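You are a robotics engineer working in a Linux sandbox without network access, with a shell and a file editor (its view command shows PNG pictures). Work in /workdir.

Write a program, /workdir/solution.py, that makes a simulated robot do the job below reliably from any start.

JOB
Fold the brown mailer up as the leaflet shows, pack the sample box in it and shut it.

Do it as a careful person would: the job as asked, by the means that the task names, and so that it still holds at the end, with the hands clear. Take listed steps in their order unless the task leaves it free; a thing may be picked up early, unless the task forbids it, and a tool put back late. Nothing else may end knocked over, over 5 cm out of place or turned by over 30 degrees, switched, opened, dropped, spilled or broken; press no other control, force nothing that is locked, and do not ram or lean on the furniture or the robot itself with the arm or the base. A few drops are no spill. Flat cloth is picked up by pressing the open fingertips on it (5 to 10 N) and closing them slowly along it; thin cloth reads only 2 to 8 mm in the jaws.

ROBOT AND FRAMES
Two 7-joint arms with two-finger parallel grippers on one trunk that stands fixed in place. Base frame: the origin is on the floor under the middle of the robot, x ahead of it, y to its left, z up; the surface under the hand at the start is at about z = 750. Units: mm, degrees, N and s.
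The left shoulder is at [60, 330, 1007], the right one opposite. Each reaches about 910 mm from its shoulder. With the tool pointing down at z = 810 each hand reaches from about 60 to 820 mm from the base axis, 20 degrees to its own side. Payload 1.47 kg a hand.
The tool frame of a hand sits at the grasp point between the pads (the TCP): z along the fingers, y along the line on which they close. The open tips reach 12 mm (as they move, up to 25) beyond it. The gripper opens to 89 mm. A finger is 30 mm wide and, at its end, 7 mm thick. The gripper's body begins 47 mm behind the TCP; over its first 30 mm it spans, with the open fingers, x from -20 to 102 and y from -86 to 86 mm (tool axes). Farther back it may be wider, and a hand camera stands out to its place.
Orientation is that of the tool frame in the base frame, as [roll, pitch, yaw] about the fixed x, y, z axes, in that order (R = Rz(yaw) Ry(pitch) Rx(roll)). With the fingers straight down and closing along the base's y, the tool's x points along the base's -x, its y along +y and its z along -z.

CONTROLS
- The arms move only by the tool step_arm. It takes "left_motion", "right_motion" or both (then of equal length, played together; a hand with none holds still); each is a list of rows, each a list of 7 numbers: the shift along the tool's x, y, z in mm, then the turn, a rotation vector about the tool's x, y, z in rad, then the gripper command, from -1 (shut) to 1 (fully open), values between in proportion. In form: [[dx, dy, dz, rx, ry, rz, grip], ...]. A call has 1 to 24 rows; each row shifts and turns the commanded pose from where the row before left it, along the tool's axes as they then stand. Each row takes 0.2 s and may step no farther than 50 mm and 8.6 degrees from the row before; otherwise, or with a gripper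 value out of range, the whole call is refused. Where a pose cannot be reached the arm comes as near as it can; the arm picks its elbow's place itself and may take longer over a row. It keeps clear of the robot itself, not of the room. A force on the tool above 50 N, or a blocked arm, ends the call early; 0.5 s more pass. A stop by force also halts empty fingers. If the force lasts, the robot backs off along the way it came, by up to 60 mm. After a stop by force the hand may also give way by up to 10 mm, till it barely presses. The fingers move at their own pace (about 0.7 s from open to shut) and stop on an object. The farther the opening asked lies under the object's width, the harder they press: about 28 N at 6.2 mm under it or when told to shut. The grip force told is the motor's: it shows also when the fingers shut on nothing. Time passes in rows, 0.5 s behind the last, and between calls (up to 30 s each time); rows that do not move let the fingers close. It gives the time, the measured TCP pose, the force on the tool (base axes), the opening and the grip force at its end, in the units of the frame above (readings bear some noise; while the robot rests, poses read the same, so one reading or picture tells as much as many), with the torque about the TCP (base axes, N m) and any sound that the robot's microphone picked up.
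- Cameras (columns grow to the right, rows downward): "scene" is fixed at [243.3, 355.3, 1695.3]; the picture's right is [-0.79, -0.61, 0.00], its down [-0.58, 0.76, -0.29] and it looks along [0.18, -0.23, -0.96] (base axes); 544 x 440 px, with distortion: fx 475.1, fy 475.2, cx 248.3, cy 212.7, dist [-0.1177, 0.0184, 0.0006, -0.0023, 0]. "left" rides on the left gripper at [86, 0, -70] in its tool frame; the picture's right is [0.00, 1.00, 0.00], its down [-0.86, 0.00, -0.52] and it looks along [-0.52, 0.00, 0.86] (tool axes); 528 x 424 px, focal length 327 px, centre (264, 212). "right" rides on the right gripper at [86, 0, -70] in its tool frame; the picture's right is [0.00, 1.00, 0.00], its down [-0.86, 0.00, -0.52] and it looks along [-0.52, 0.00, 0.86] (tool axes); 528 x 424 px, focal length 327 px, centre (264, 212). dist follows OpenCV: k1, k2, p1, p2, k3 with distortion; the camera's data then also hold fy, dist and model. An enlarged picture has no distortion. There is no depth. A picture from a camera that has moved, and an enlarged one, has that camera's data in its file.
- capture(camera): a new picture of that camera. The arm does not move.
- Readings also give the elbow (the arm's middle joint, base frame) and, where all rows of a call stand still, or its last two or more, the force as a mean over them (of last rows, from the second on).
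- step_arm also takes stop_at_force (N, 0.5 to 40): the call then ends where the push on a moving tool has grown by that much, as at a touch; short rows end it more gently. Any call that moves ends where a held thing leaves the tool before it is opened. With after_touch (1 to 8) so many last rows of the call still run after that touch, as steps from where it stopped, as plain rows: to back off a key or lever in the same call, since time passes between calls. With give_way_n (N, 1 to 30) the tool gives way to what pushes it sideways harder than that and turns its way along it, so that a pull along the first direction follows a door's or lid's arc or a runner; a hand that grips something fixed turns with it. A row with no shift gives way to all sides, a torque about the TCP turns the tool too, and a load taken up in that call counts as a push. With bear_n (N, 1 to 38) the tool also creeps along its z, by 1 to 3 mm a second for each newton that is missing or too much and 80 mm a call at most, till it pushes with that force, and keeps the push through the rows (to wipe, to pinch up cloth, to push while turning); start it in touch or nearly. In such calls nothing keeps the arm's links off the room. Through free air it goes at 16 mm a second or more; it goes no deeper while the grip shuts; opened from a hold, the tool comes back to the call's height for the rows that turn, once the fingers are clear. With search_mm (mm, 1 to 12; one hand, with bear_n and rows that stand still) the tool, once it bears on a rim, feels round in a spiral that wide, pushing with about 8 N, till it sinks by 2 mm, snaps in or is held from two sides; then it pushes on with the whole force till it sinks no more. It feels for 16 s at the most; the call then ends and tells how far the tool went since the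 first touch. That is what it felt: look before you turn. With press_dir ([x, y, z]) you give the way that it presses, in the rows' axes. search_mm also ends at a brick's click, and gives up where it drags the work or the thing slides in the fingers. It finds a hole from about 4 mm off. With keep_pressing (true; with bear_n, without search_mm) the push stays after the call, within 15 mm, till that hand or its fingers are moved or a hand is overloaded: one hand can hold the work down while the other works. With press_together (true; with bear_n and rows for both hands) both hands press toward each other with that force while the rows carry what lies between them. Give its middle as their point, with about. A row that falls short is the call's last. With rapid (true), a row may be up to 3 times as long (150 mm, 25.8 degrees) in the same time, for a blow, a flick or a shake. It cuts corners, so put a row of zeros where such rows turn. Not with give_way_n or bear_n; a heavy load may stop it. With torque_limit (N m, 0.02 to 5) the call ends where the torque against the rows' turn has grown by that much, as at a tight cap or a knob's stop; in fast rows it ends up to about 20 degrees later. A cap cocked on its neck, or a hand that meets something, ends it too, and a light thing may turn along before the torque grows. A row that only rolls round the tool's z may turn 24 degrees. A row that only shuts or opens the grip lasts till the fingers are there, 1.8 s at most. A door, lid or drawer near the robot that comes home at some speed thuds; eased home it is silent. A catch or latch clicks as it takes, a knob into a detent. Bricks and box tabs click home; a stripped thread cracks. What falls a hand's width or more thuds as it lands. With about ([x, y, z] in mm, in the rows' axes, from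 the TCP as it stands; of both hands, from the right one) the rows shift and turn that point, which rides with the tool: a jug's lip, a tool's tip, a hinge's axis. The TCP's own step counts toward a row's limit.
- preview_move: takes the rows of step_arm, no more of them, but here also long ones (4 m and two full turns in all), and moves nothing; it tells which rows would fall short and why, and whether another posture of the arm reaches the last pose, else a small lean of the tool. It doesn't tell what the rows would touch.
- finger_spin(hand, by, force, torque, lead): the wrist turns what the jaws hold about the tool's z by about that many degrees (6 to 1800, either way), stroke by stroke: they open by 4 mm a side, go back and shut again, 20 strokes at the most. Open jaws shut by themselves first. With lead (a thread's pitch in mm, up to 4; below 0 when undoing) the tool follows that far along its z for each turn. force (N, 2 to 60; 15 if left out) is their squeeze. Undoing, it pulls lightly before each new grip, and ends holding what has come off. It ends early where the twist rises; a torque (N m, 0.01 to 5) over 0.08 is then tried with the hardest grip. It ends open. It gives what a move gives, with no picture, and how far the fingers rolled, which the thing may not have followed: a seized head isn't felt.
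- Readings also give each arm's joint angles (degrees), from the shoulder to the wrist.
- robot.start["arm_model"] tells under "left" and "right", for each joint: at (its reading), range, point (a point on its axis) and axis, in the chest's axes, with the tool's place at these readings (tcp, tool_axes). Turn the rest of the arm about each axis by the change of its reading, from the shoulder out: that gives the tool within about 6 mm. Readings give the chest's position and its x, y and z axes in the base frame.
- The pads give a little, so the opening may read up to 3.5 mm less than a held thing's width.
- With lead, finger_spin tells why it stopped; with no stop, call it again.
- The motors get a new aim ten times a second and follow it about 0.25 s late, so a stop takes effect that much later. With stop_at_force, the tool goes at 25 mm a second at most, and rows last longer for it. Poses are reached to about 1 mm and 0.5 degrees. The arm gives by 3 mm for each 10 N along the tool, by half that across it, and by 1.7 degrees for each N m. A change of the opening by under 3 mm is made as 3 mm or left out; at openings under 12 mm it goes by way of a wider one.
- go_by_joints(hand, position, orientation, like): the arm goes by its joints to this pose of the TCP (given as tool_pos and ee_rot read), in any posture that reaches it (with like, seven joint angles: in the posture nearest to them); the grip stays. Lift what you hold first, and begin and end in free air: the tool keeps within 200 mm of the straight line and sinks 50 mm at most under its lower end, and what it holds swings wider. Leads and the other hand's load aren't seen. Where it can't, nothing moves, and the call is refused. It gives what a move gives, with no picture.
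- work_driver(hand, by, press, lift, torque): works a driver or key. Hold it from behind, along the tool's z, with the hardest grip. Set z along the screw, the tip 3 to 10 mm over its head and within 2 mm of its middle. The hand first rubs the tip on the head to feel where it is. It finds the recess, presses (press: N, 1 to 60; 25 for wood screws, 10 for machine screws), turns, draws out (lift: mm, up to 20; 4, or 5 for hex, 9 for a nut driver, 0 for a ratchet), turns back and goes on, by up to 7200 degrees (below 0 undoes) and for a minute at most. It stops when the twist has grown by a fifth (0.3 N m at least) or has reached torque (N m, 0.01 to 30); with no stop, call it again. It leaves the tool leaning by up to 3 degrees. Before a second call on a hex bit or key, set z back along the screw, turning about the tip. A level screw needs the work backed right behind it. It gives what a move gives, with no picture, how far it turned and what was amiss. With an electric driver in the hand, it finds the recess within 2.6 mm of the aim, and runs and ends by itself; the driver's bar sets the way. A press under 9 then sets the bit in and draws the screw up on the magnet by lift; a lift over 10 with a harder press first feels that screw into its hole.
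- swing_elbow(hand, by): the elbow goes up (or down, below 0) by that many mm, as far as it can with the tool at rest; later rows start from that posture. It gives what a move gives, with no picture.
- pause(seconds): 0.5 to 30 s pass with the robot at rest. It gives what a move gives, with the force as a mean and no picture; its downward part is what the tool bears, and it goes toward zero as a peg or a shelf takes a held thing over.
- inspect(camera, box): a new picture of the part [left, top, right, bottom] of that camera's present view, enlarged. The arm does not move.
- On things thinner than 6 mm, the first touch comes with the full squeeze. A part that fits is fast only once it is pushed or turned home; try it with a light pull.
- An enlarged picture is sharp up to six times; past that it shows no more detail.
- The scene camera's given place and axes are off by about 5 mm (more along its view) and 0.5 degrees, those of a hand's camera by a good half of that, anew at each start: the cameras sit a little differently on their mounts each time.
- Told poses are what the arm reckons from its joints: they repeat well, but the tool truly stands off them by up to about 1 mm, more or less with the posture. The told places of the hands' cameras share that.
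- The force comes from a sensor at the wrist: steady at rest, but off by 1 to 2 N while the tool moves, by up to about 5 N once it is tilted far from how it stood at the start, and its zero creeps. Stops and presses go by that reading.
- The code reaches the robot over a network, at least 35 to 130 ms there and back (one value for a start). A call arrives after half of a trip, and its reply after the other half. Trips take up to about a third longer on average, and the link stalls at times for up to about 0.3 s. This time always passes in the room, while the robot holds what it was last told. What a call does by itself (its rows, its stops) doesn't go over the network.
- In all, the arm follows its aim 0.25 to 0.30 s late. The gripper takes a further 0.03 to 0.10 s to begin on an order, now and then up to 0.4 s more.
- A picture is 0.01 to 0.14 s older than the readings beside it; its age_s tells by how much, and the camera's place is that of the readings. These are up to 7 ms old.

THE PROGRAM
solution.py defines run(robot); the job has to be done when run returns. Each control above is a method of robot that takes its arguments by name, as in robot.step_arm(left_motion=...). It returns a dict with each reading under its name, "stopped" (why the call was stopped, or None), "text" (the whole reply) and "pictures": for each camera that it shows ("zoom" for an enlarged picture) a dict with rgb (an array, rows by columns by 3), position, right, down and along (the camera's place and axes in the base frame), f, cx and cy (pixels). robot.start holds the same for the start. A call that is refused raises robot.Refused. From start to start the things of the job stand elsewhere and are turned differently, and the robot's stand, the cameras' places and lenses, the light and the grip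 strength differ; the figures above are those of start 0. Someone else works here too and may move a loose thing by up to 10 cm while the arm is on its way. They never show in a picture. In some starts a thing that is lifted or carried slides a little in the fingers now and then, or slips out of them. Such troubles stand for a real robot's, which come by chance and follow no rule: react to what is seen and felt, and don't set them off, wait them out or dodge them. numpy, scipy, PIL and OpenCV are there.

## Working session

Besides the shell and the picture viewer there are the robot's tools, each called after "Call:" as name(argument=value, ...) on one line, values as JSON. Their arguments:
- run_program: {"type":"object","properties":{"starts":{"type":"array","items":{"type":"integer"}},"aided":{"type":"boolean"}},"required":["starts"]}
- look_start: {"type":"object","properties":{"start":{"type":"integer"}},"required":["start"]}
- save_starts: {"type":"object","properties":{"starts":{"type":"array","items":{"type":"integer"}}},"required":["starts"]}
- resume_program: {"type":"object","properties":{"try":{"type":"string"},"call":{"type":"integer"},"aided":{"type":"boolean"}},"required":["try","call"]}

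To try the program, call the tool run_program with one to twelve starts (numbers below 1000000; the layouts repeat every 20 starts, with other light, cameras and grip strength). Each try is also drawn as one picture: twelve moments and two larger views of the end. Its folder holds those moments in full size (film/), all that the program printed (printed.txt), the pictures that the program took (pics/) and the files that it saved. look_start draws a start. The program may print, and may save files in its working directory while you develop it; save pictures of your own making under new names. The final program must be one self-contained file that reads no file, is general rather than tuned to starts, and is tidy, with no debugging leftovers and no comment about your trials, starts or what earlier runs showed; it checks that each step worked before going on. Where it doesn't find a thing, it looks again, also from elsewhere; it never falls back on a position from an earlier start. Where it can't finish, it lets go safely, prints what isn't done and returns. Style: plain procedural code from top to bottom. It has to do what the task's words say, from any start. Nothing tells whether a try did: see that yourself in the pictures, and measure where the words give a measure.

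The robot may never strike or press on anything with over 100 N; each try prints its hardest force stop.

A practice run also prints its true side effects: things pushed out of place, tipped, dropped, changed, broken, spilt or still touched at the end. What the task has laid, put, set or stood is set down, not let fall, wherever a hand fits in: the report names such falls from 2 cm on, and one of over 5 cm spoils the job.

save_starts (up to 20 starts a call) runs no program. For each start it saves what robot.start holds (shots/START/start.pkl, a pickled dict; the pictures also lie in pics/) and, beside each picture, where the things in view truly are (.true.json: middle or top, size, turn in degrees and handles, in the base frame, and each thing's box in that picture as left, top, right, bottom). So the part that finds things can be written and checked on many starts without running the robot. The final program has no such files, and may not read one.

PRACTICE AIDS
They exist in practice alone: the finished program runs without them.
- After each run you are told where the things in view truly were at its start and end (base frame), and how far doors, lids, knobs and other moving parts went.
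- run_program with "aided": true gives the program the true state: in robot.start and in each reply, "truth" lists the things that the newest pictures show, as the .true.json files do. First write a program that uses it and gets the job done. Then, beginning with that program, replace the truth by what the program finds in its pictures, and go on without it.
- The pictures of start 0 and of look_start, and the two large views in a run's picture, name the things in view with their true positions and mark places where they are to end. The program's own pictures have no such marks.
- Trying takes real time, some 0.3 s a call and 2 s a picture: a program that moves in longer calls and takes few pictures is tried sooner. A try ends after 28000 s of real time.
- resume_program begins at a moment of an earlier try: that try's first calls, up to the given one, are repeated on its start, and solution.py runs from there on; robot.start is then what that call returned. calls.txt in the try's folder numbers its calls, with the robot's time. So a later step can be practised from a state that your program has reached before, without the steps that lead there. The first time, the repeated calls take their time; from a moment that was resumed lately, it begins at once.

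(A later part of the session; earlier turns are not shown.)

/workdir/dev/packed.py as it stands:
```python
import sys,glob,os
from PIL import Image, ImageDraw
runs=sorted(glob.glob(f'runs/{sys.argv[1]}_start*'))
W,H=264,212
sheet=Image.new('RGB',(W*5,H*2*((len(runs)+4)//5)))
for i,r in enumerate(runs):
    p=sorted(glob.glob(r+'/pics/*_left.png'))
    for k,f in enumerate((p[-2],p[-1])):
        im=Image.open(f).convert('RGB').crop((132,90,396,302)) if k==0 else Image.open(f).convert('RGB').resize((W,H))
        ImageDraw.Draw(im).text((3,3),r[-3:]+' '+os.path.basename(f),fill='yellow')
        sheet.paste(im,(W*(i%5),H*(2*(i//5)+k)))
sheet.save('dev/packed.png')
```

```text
truly, at the end (base frame, mm): brown mailer left wall top middle [376.0, 94.0, 805.0], turned to 89.2 degrees (shut 90.0, open 0.0); brown mailer right wall top middle [380.0, -96.0, 804.0], turned to 91.5 degrees (shut 90.0, open 0.0); brown mailer left outer wall middle [376.0, 98.0, 778.0], turned to 89.5 degrees (shut 90.0, open 0.0); brown mailer left lid wing middle [377.0, 83.0, 783.0], turned to 98.3 degrees (shut 90.0, open 0.0); brown mailer right outer wall middle [380.0, -99.0, 778.0], turned to 89.5 degrees (shut 90.0, open 0.0); brown mailer right lid wing middle [380.0, -85.0, 783.0], turned to 97.7 degrees (shut 90.0, open 0.0); brown mailer left inner wall middle [376.0, 91.0, 779.0], turned to 90.0 degrees (shut 90.0, open 0.0); brown mailer right inner wall middle [380.0, -92.0, 778.0], turned to 87.7 degrees (shut 90.0, open 0.0); brown mailer lid middle [379.0, -1.0, 802.0], turned to 91.3 degrees (shut 90.0, open 0.0); brown mailer front wall middle [321.0, -2.0, 778.0], turned to 89.3 degrees (shut 90.0, open 0.0); brown mailer tuck flap middle [324.0, -2.0, 777.0], turned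 to 88.2 degrees (shut 90.0, open 0.0); brown mailer back wall middle [434.0, 0.0, 778.0], turned to 91.2 degrees (shut 90.0, open 0.0)
truly, parts that move: brown mailer right front ear turns from 90 (shut) to 0 (open) degrees: -0 at the start, -54.7 to 162.1 on the way, 89.5 at the end; brown mailer front wall turns from 90 (shut) to 0 (open) degrees: 0 at the start, 0 to 153.5 on the way, 89.3 at the end; brown mailer right wall top turns from 90 (shut) to 0 (open) degrees: 0 at the start, -0.8 to 98.7 on the way, 91.5 at the end; brown mailer right outer wall turns from 90 (shut) to 0 (open) degrees: -0 at the start, -0 to 90.6 on the way, 89.5 at the end; brown mailer right inner wall turns from 90 (shut) to 0 (open) degrees: 0 at the start, 0 to 110.1 on the way, 87.7 at the end; brown mailer back wall turns from 90 (shut) to 0 (open) degrees: -0 at the start, -0 to 155.3 on the way, 91.2 at the end; brown mailer lid turns from 90 (shut) to 0 (open) degrees: -0 at the start, -64 to 91.3 on the way, 91.3 at the end; brown mailer left lid wing turns from 90 (shut) to 0 (open) degrees: 0 at the start, 0 to 164.8 on the way, 98.3 at the end
The mailer is folded, packed and shut.

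start 166: the program ran to its end; ended at 1598 s after 700 calls; force stops 0; side effects: none; picture: runs/103_start166/film.png
truly, at the start (base frame, mm): brown mailer middle [360.0, 218.0, 751.0], turned -51.0 degrees; sample box middle [530.0, -96.0, 763.0], turned -57.0 degrees; brown mailer inside top [363.0, 221.0, 753.0], turned -51.0 degrees; brown mailer right inner wall middle [475.0, 74.0, 751.0], turned to 0.0 degrees (shut 90.0, open 0.0); brown mailer right wall top middle [457.0, 97.0, 751.0], turned to 0.0 degrees (shut 90.0, open 0.0); brown mailer right front ear middle [371.0, 74.0, 751.0], turned to -0.0 degrees (shut 90.0, open 0.0); brown mailer right outer wall middle [438.0, 121.0, 751.0], turned to -0.0 degrees (shut 90.0, open 0.0); brown mailer right back ear middle [499.0, 176.0, 751.0], turned to 0.0 degrees (shut 90.0, open 0.0); brown mailer left lid wing middle [424.0, 405.0, 751.0], turned to 0.0 degrees (shut 90.0, open 0.0); brown mailer front wall middle [295.0, 167.0, 751.0], turned to 0.0 degrees (shut 90.0, open 0.0); brown mailer tuck flap middle [550.0, 369.0, 751.0], turned to -0.0 degrees (shut 90.0, open 0.0); brown mailer left back ear middle [350.0, 363.0, 751.0], turned to 0.0 degrees (shut 90.0, open 0.0); brown mailer lid middle [489.0, 321.0, 751.0], turned to -0.0 degrees (shut 90.0, open 0.0); leaflet middle [753.0, 149.0, 883.0], turned -96.0 degrees; brown mailer right lid wing middle [556.0, 239.0, 751.0], turned to 0.0 degrees (shut 90.0, open 0.0); brown mailer back wall middle [425.0, 270.0, 751.0], turned to -0.0 degrees (shut 90.0, open 0.0)
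truly, at the end (base frame, mm): brown mailer left wall top middle [365.0, 95.0, 805.0], turned to 89.7 degrees (shut 90.0, open 0.0); brown mailer right wall top middle [361.0, -95.0, 804.0], turned to 91.1 degrees (shut 90.0, open 0.0); brown mailer left outer wall middle [365.0, 98.0, 778.0], turned to 89.5 degrees (shut 90.0, open 0.0); brown mailer left lid wing middle [365.0, 84.0, 783.0], turned to 97.7 degrees (shut 90.0, open 0.0); brown mailer right outer wall middle [360.0, -99.0, 778.0], turned to 89.5 degrees (shut 90.0, open 0.0); brown mailer left inner wall middle [365.0, 91.0, 779.0], turned to 89.5 degrees (shut 90.0, open 0.0); brown mailer right lid wing middle [361.0, -85.0, 783.0], turned to 97.1 degrees (shut 90.0, open 0.0); brown mailer right inner wall middle [361.0, -92.0, 778.0], turned to 88.2 degrees (shut 90.0, open 0.0); brown mailer lid middle [363.0, 0.0, 802.0], turned to 91.2 degrees (shut 90.0, open 0.0); brown mailer front wall middle [306.0, 1.0, 778.0], turned to 89.3 degrees (shut 90.0, open 0.0); brown mailer tuck flap middle [309.0, 1.0, 777.0], turned to 88.3 degrees (shut 90.0, open 0.0); brown mailer back wall middle [419.0, -2.0, 778.0], turned to 91.2 degrees (shut 90.0, open 0.0)
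truly, parts that move: brown mailer right inner wall turns from 90 (shut) to 0 (open) degrees: 0 at the start, 0 to 107.6 on the way, 88.2 at the end; brown mailer right wall top turns from 90 (shut) to 0 (open) degrees: 0 at the start, -0.7 to 98.7 on the way, 91.1 at the end; brown mailer right front ear turns from 90 (shut) to 0 (open) degrees: -0 at the start, -64.1 to 162.2 on the way, 89.5 at the end; brown mailer right outer wall turns from 90 (shut) to 0 (open) degrees: -0 at the start, -0 to 90.6 on the way, 89.5 at the end; brown mailer right back ear turns from 90 (shut) to 0 (open) degrees: 0 at the start, -54.7 to 161 on the way, 89.5 at the end; brown mailer left lid wing turns from 90 (shut) to 0 (open) degrees: 0 at the start, 0 to 164 on the way, 97.7 at the end; brown mailer front wall turns from 90 (shut) to 0 (open) degrees: 0 at the start, 0 to 156.5 on the way, 89.3 at the end; brown mailer tuck flap turns from 90 (shut) to 0 (open) degrees: -0 at the start, -0.1 to 113.4 on the way, 88.3 at the end
The mailer is folded, packed and shut.

start 167: the program ran to its end; ended at 1481 s after 678 calls; force stops 0; side effects: none; picture: runs/103_start167/film.png
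truly, at the start (base frame, mm): brown mailer middle [503.0, 19.0, 751.0], turned -44.0 degrees; sample box middle [392.0, -195.0, 763.0], turned -42.0 degrees; brown mailer inside top [506.0, 22.0, 753.0], turned -44.0 degrees; brown mailer right front ear middle [532.0, -123.0, 751.0], turned to -0.0 degrees (shut 90.0, open 0.0); brown mailer front wall middle [445.0, -40.0, 751.0], turned to 0.0 degrees (shut 90.0, open 0.0); brown mailer left outer wall middle [414.0, 107.0, 751.0], turned to -0.0 degrees (shut 90.0, open 0.0); brown mailer left back ear middle [475.0, 161.0, 751.0], turned to 0.0 degrees (shut 90.0, open 0.0); brown mailer left wall top middle [393.0, 128.0, 751.0], turned to 0.0 degrees (shut 90.0, open 0.0); brown mailer left inner wall middle [372.0, 148.0, 751.0], turned to 0.0 degrees (shut 90.0, open 0.0); brown mailer left front ear middle [361.0, 45.0, 751.0], turned to -0.0 degrees (shut 90.0, open 0.0); brown mailer back wall middle [562.0, 79.0, 751.0], turned to -0.0 degrees (shut 90.0, open 0.0); brown mailer right outer wall middle [593.0, -68.0, 751.0], turned to -0.0 degrees (shut 90.0, open 0.0); brown mailer left lid wing middle [544.0, 212.0, 751.0], turned to 0.0 degrees (shut 90.0, open 0.0); brown mailer right wall top middle [614.0, -89.0, 751.0], turned to 0.0 degrees (shut 90.0, open 0.0); brown mailer right inner wall middle [635.0, -110.0, 751.0], turned to 0.0 degrees (shut 90.0, open 0.0); brown mailer lid middle [619.0, 137.0, 751.0], turned to -0.0 degrees (shut 90.0, open 0.0)
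truly, at the end (base frame, mm): brown mailer left wall top middle [440.0, 94.0, 805.0], turned to 88.9 degrees (shut 90.0, open 0.0); brown mailer right wall top middle [440.0, -96.0, 805.0], turned to 87.8 degrees (shut 90.0, open 0.0); brown mailer left outer wall middle [440.0, 98.0, 778.0], turned to 89.5 degrees (shut 90.0, open 0.0); brown mailer left lid wing middle [440.0, 84.0, 783.0], turned to 96.5 degrees (shut 90.0, open 0.0); brown mailer right outer wall middle [440.0, -99.0, 778.0], turned to 89.5 degrees (shut 90.0, open 0.0); brown mailer right lid wing middle [440.0, -85.0, 783.0], turned to 97.1 degrees (shut 90.0, open 0.0); brown mailer left inner wall middle [440.0, 91.0, 779.0], turned to 90.4 degrees (shut 90.0, open 0.0); brown mailer right inner wall middle [440.0, -92.0, 779.0], turned to 91.4 degrees (shut 90.0, open 0.0); brown mailer lid middle [441.0, -1.0, 802.0], turned to 91.3 degrees (shut 90.0, open 0.0); brown mailer front wall middle [383.0, -1.0, 778.0], turned to 89.3 degrees (shut 90.0, open 0.0); brown mailer tuck flap middle [386.0, -1.0, 777.0], turned to 88.2 degrees (shut 90.0, open 0.0); brown mailer back wall middle [496.0, -1.0, 778.0], turned to 91.1 degrees (shut 90.0, open 0.0)
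truly, parts that move: brown mailer right front ear turns from 90 (shut) to 0 (open) degrees: -0 at the start, -65.3 to 163.2 on the way, 89.5 at the end; brown mailer front wall turns from 90 (shut) to 0 (open) degrees: 0 at the start, 0 to 156.7 on the way, 89.3 at the end; brown mailer left outer wall turns from 90 (shut) to 0 (open) degrees: -0 at the start, -0 to 90.7 on the way, 89.5 at the end; brown mailer left back ear turns from 90 (shut) to 0 (open) degrees: 0 at the start, -58.8 to 161.8 on the way, 89.5 at the end; brown mailer left wall top turns from 90 (shut) to 0 (open) degrees: 0 at the start, -0.8 to 98.8 on the way, 88.9 at the end; brown mailer left inner wall turns from 90 (shut) to 0 (open) degrees: 0 at the start, 0 to 108 on the way, 90.4 at the end; brown mailer left front ear turns from 90 (shut) to 0 (open) degrees: -0 at the start, -65.3 to 163.6 on the way, 89.5 at the end; brown mailer back wall turns from 90 (shut) to 0 (open) degrees: -0 at the start, -0 to 156.1 on the way, 91.1 at the end
The mailer is folded, packed and shut.

start 168: the program ran to its end; ended at 1548 s after 720 calls; force stops 0; side effects: none; picture: runs/103_start168/film.png
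truly, at the start (base frame, mm): brown mailer middle [426.0, 170.0, 751.0], turned -138.0 degrees; sample box middle [314.0, -115.0, 763.0], turned -4.0 degrees; brown mailer inside top [428.0, 167.0, 753.0], turned -138.0 degrees; brown mailer front wall middle [370.0, 231.0, 751.0], turned to 0.0 degrees (shut 90.0, open 0.0); brown mailer left front ear middle [459.0, 311.0, 751.0], turned to -0.0 degrees (shut 90.0, open 0.0); brown mailer right back ear middle [392.0, 29.0, 751.0], turned to 0.0 degrees (shut 90.0, open 0.0); brown mailer left outer wall middle [518.0, 254.0, 751.0], turned to -0.0 degrees (shut 90.0, open 0.0); brown mailer right lid wing middle [459.0, -24.0, 751.0], turned to 0.0 degrees (shut 90.0, open 0.0); brown mailer right front ear middle [282.0, 149.0, 751.0], turned to -0.0 degrees (shut 90.0, open 0.0); brown mailer left wall top middle [540.0, 274.0, 751.0], turned to 0.0 degrees (shut 90.0, open 0.0); brown mailer back wall middle [482.0, 108.0, 751.0], turned to -0.0 degrees (shut 90.0, open 0.0); brown mailer right wall top middle [311.0, 65.0, 751.0], turned to 0.0 degrees (shut 90.0, open 0.0); brown mailer right inner wall middle [290.0, 46.0, 751.0], turned to 0.0 degrees (shut 90.0, open 0.0); brown mailer right outer wall middle [333.0, 85.0, 751.0], turned to -0.0 degrees (shut 90.0, open 0.0); brown mailer left inner wall middle [562.0, 294.0, 751.0], turned to 0.0 degrees (shut 90.0, open 0.0); brown mailer left back ear middle [569.0, 190.0, 751.0], turned to 0.0 degrees (shut 90.0, open 0.0)
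truly, at the end (base frame, mm): brown mailer left wall top middle [379.0, 94.0, 804.0], turned to 91.8 degrees (shut 90.0, open 0.0); brown mailer right wall top middle [386.0, -96.0, 805.0], turned to 90.0 degrees (shut 90.0, open 0.0); brown mailer left outer wall middle [379.0, 97.0, 778.0], turned to 89.5 degrees (shut 90.0, open 0.0); brown mailer left lid wing middle [380.0, 83.0, 783.0], turned to 96.7 degrees (shut 90.0, open 0.0); brown mailer right outer wall middle [386.0, -100.0, 778.0], turned to 89.5 degrees (shut 90.0, open 0.0); brown mailer right lid wing middle [386.0, -86.0, 783.0], turned to 96.8 degrees (shut 90.0, open 0.0); brown mailer left inner wall middle [380.0, 90.0, 778.0], turned to 87.5 degrees (shut 90.0, open 0.0); brown mailer right inner wall middle [386.0, -93.0, 778.0], turned to 89.2 degrees (shut 90.0, open 0.0); brown mailer lid middle [383.0, -1.0, 802.0], turned to 91.3 degrees (shut 90.0, open 0.0); brown mailer front wall middle [326.0, -3.0, 778.0], turned to 89.3 degrees (shut 90.0, open 0.0); brown mailer tuck flap middle [329.0, -3.0, 777.0], turned to 88.2 degrees (shut 90.0, open 0.0); brown mailer back wall middle [439.0, 1.0, 778.0], turned to 91.1 degrees (shut 90.0, open 0.0)
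truly, parts that move: brown mailer front wall turns from 90 (shut) to 0 (open) degrees: 0 at the start, 0 to 157.3 on the way, 89.3 at the end; brown mailer left front ear turns from 90 (shut) to 0 (open) degrees: -0 at the start, -67.4 to 164.2 on the way, 89.5 at the end; brown mailer right back ear turns from 90 (shut) to 0 (open) degrees: 0 at the start, -56.2 to 160.3 on the way, 89.5 at the end; brown mailer left outer wall turns from 90 (shut) to 0 (open) degrees: -0 at the start, -0 to 90.6 on the way, 89.5 at the end; brown mailer right lid wing turns from 90 (shut) to 0 (open) degrees: 0 at the start, 0 to 161.9 on the way, 96.8 at the end; brown mailer right front ear turns from 90 (shut) to 0 (open) degrees: -0 at the start, -67.4 to 161.4 on the way, 89.5 at the end; brown mailer left wall top turns from 90 (shut) to 0 (open) degrees: 0 at the start, -0.7 to 98.6 on the way, 91.8 at the end; brown mailer back wall turns from 90 (shut) to 0 (open) degrees: -0 at the start, -0 to 155.3 on the way, 91.1 at the end
Trouble: the inner wall's tabs catch on the base
The mailer is folded, packed and shut.

start 169: the program ran to its end; ended at 1518 s after 722 calls; force stops 0; side effects: none; picture: runs/103_start169/film.png
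truly, at the start (base frame, mm): brown mailer middle [459.0, 78.0, 751.0], turned -111.0 degrees; sample box middle [510.0, -204.0, 763.0], turned 107.0 degrees; brown mailer inside top [463.0, 76.0, 753.0], turned -111.0 degrees; brown mailer right inner wall middle [394.0, -94.0, 751.0], turned to 0.0 degrees (shut 90.0, open 0.0); brown mailer right wall top middle [404.0, -67.0, 751.0], turned to 0.0 degrees (shut 90.0, open 0.0); brown mailer left front ear middle [425.0, 219.0, 751.0], turned to -0.0 degrees (shut 90.0, open 0.0); brown mailer right back ear middle [493.0, -63.0, 751.0], turned to 0.0 degrees (shut 90.0, open 0.0); brown mailer left outer wall middle [503.0, 195.0, 751.0], turned to -0.0 degrees (shut 90.0, open 0.0); brown mailer right outer wall middle [415.0, -39.0, 751.0], turned to -0.0 degrees (shut 90.0, open 0.0); brown mailer front wall middle [381.0, 107.0, 751.0], turned to 0.0 degrees (shut 90.0, open 0.0); brown mailer left wall top middle [514.0, 223.0, 751.0], turned to 0.0 degrees (shut 90.0, open 0.0); brown mailer left inner wall middle [524.0, 250.0, 751.0], turned to 0.0 degrees (shut 90.0, open 0.0); brown mailer right lid wing middle [576.0, -80.0, 751.0], turned to 0.0 degrees (shut 90.0, open 0.0); brown mailer left back ear middle [578.0, 161.0, 751.0], turned to 0.0 degrees (shut 90.0, open 0.0); brown mailer right front ear middle [340.0, -5.0, 751.0], turned to -0.0 degrees (shut 90.0, open 0.0); brown mailer back wall middle [537.0, 48.0, 751.0], turned to -0.0 degrees (shut 90.0, open 0.0)
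truly, at the end (base frame, mm): brown mailer right wall top middle [440.0, -95.0, 805.0], turned to 87.4 degrees (shut 90.0, open 0.0); brown mailer left wall top middle [436.0, 95.0, 805.0], turned to 86.9 degrees (shut 90.0, open 0.0); brown mailer right outer wall middle [440.0, -99.0, 778.0], turned to 89.5 degrees (shut 90.0, open 0.0); brown mailer left outer wall middle [436.0, 99.0, 778.0], turned to 89.5 degrees (shut 90.0, open 0.0); brown mailer right lid wing middle [440.0, -85.0, 783.0], turned to 96.9 degrees (shut 90.0, open 0.0); brown mailer left lid wing middle [436.0, 85.0, 783.0], turned to 95.7 degrees (shut 90.0, open 0.0); brown mailer right inner wall middle [440.0, -91.0, 779.0], turned to 91.8 degrees (shut 90.0, open 0.0); brown mailer left inner wall middle [436.0, 91.0, 779.0], turned to 92.3 degrees (shut 90.0, open 0.0); brown mailer lid middle [438.0, 0.0, 802.0], turned to 91.3 degrees (shut 90.0, open 0.0); brown mailer front wall middle [381.0, -1.0, 778.0], turned to 89.3 degrees (shut 90.0, open 0.0); brown mailer tuck flap middle [384.0, -1.0, 777.0], turned to 88.2 degrees (shut 90.0, open 0.0); brown mailer back wall middle [494.0, 1.0, 778.0], turned to 91.1 degrees (shut 90.0, open 0.0)
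truly, parts that move: brown mailer right inner wall turns from 90 (shut) to 0 (open) degrees: 0 at the start, 0 to 109 on the way, 91.8 at the end; brown mailer right wall top turns from 90 (shut) to 0 (open) degrees: 0 at the start, -0.7 to 98.9 on the way, 87.4 at the end; brown mailer left front ear turns from 90 (shut) to 0 (open) degrees: -0 at the start, -55.9 to 163.2 on the way, 89.5 at the end; brown mailer right back ear turns from 90 (shut) to 0 (open) degrees: 0 at the start, -61.1 to 159.3 on the way, 89.5 at the end; brown mailer left outer wall turns from 90 (shut) to 0 (open) degrees: -0 at the start, -0 to 90.5 on the way, 89.5 at the end; brown mailer right outer wall turns from 90 (shut) to 0 (open) degrees: -0 at the start, -0 to 90.6 on the way, 89.5 at the end; brown mailer front wall turns from 90 (shut) to 0 (open) degrees: 0 at the start, 0 to 153.9 on the way, 89.3 at the end; brown mailer left wall top turns from 90 (shut) to 0 (open) degrees: 0 at the start, -0.8 to 98.5 on the way, 86.9 at the end
Trouble: the sample box is not in the fingers
The mailer is folded, packed and shut.
```

```bash
cd /workdir && cmp solution.py bak/final_102.py && echo same && python dev/packed.py 103 && ls -la dev/packed.png
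```

```text
same
-rw-r--r-- 1 agent agent 1484319 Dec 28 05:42 dev/packed.png
```

View /workdir/dev/packed.png

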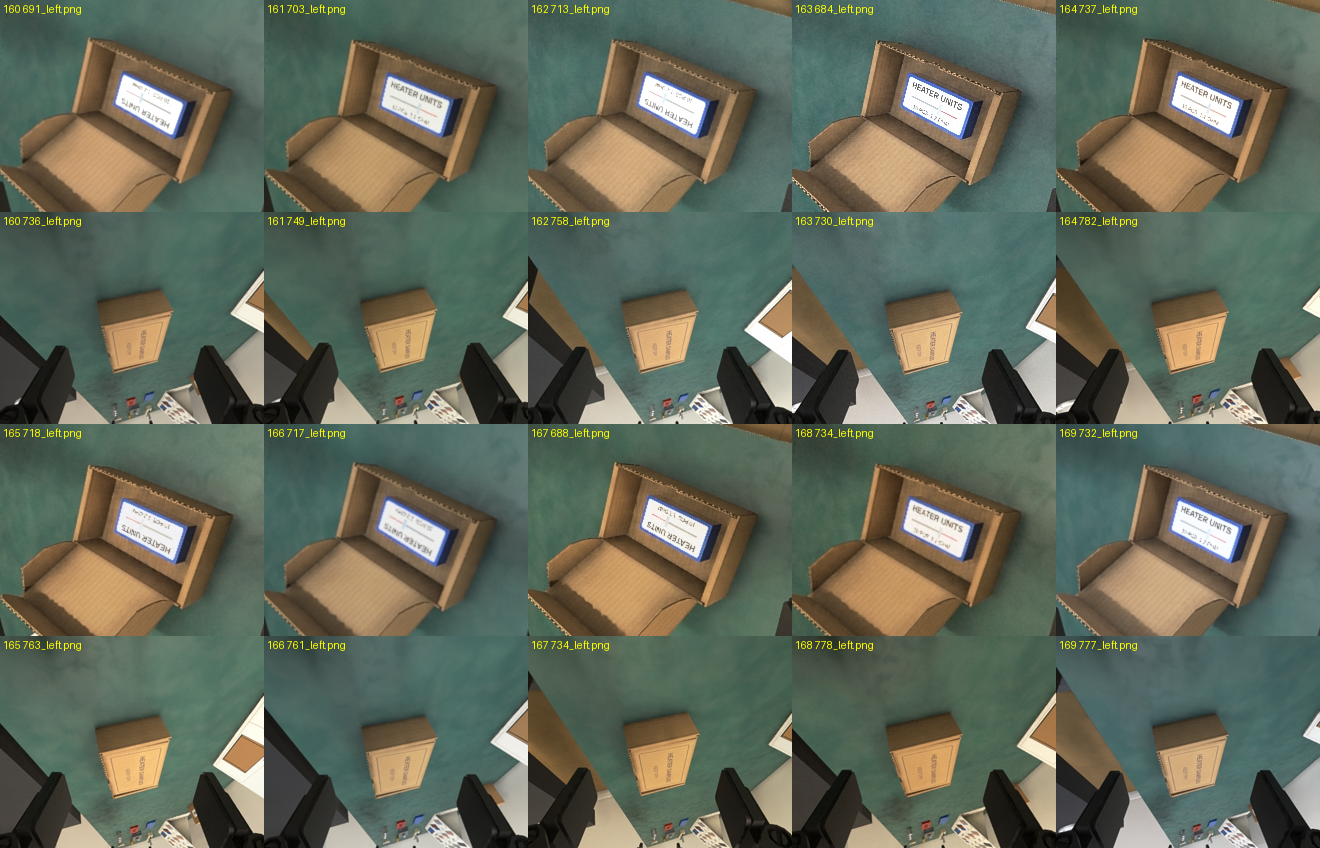

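```bash
cd /workdir && wc -l solution.py && python -c "import ast;ast.parse(open('solution.py').read());print('ok')" && grep -n "open(\|np.load\|imwrite\|pickle\|truth" solution.py | head; grep -n -i "start [0-9]\|trial\|earlier run\|debug" solution.py | head
```

```text
1370 solution.py
ok
```

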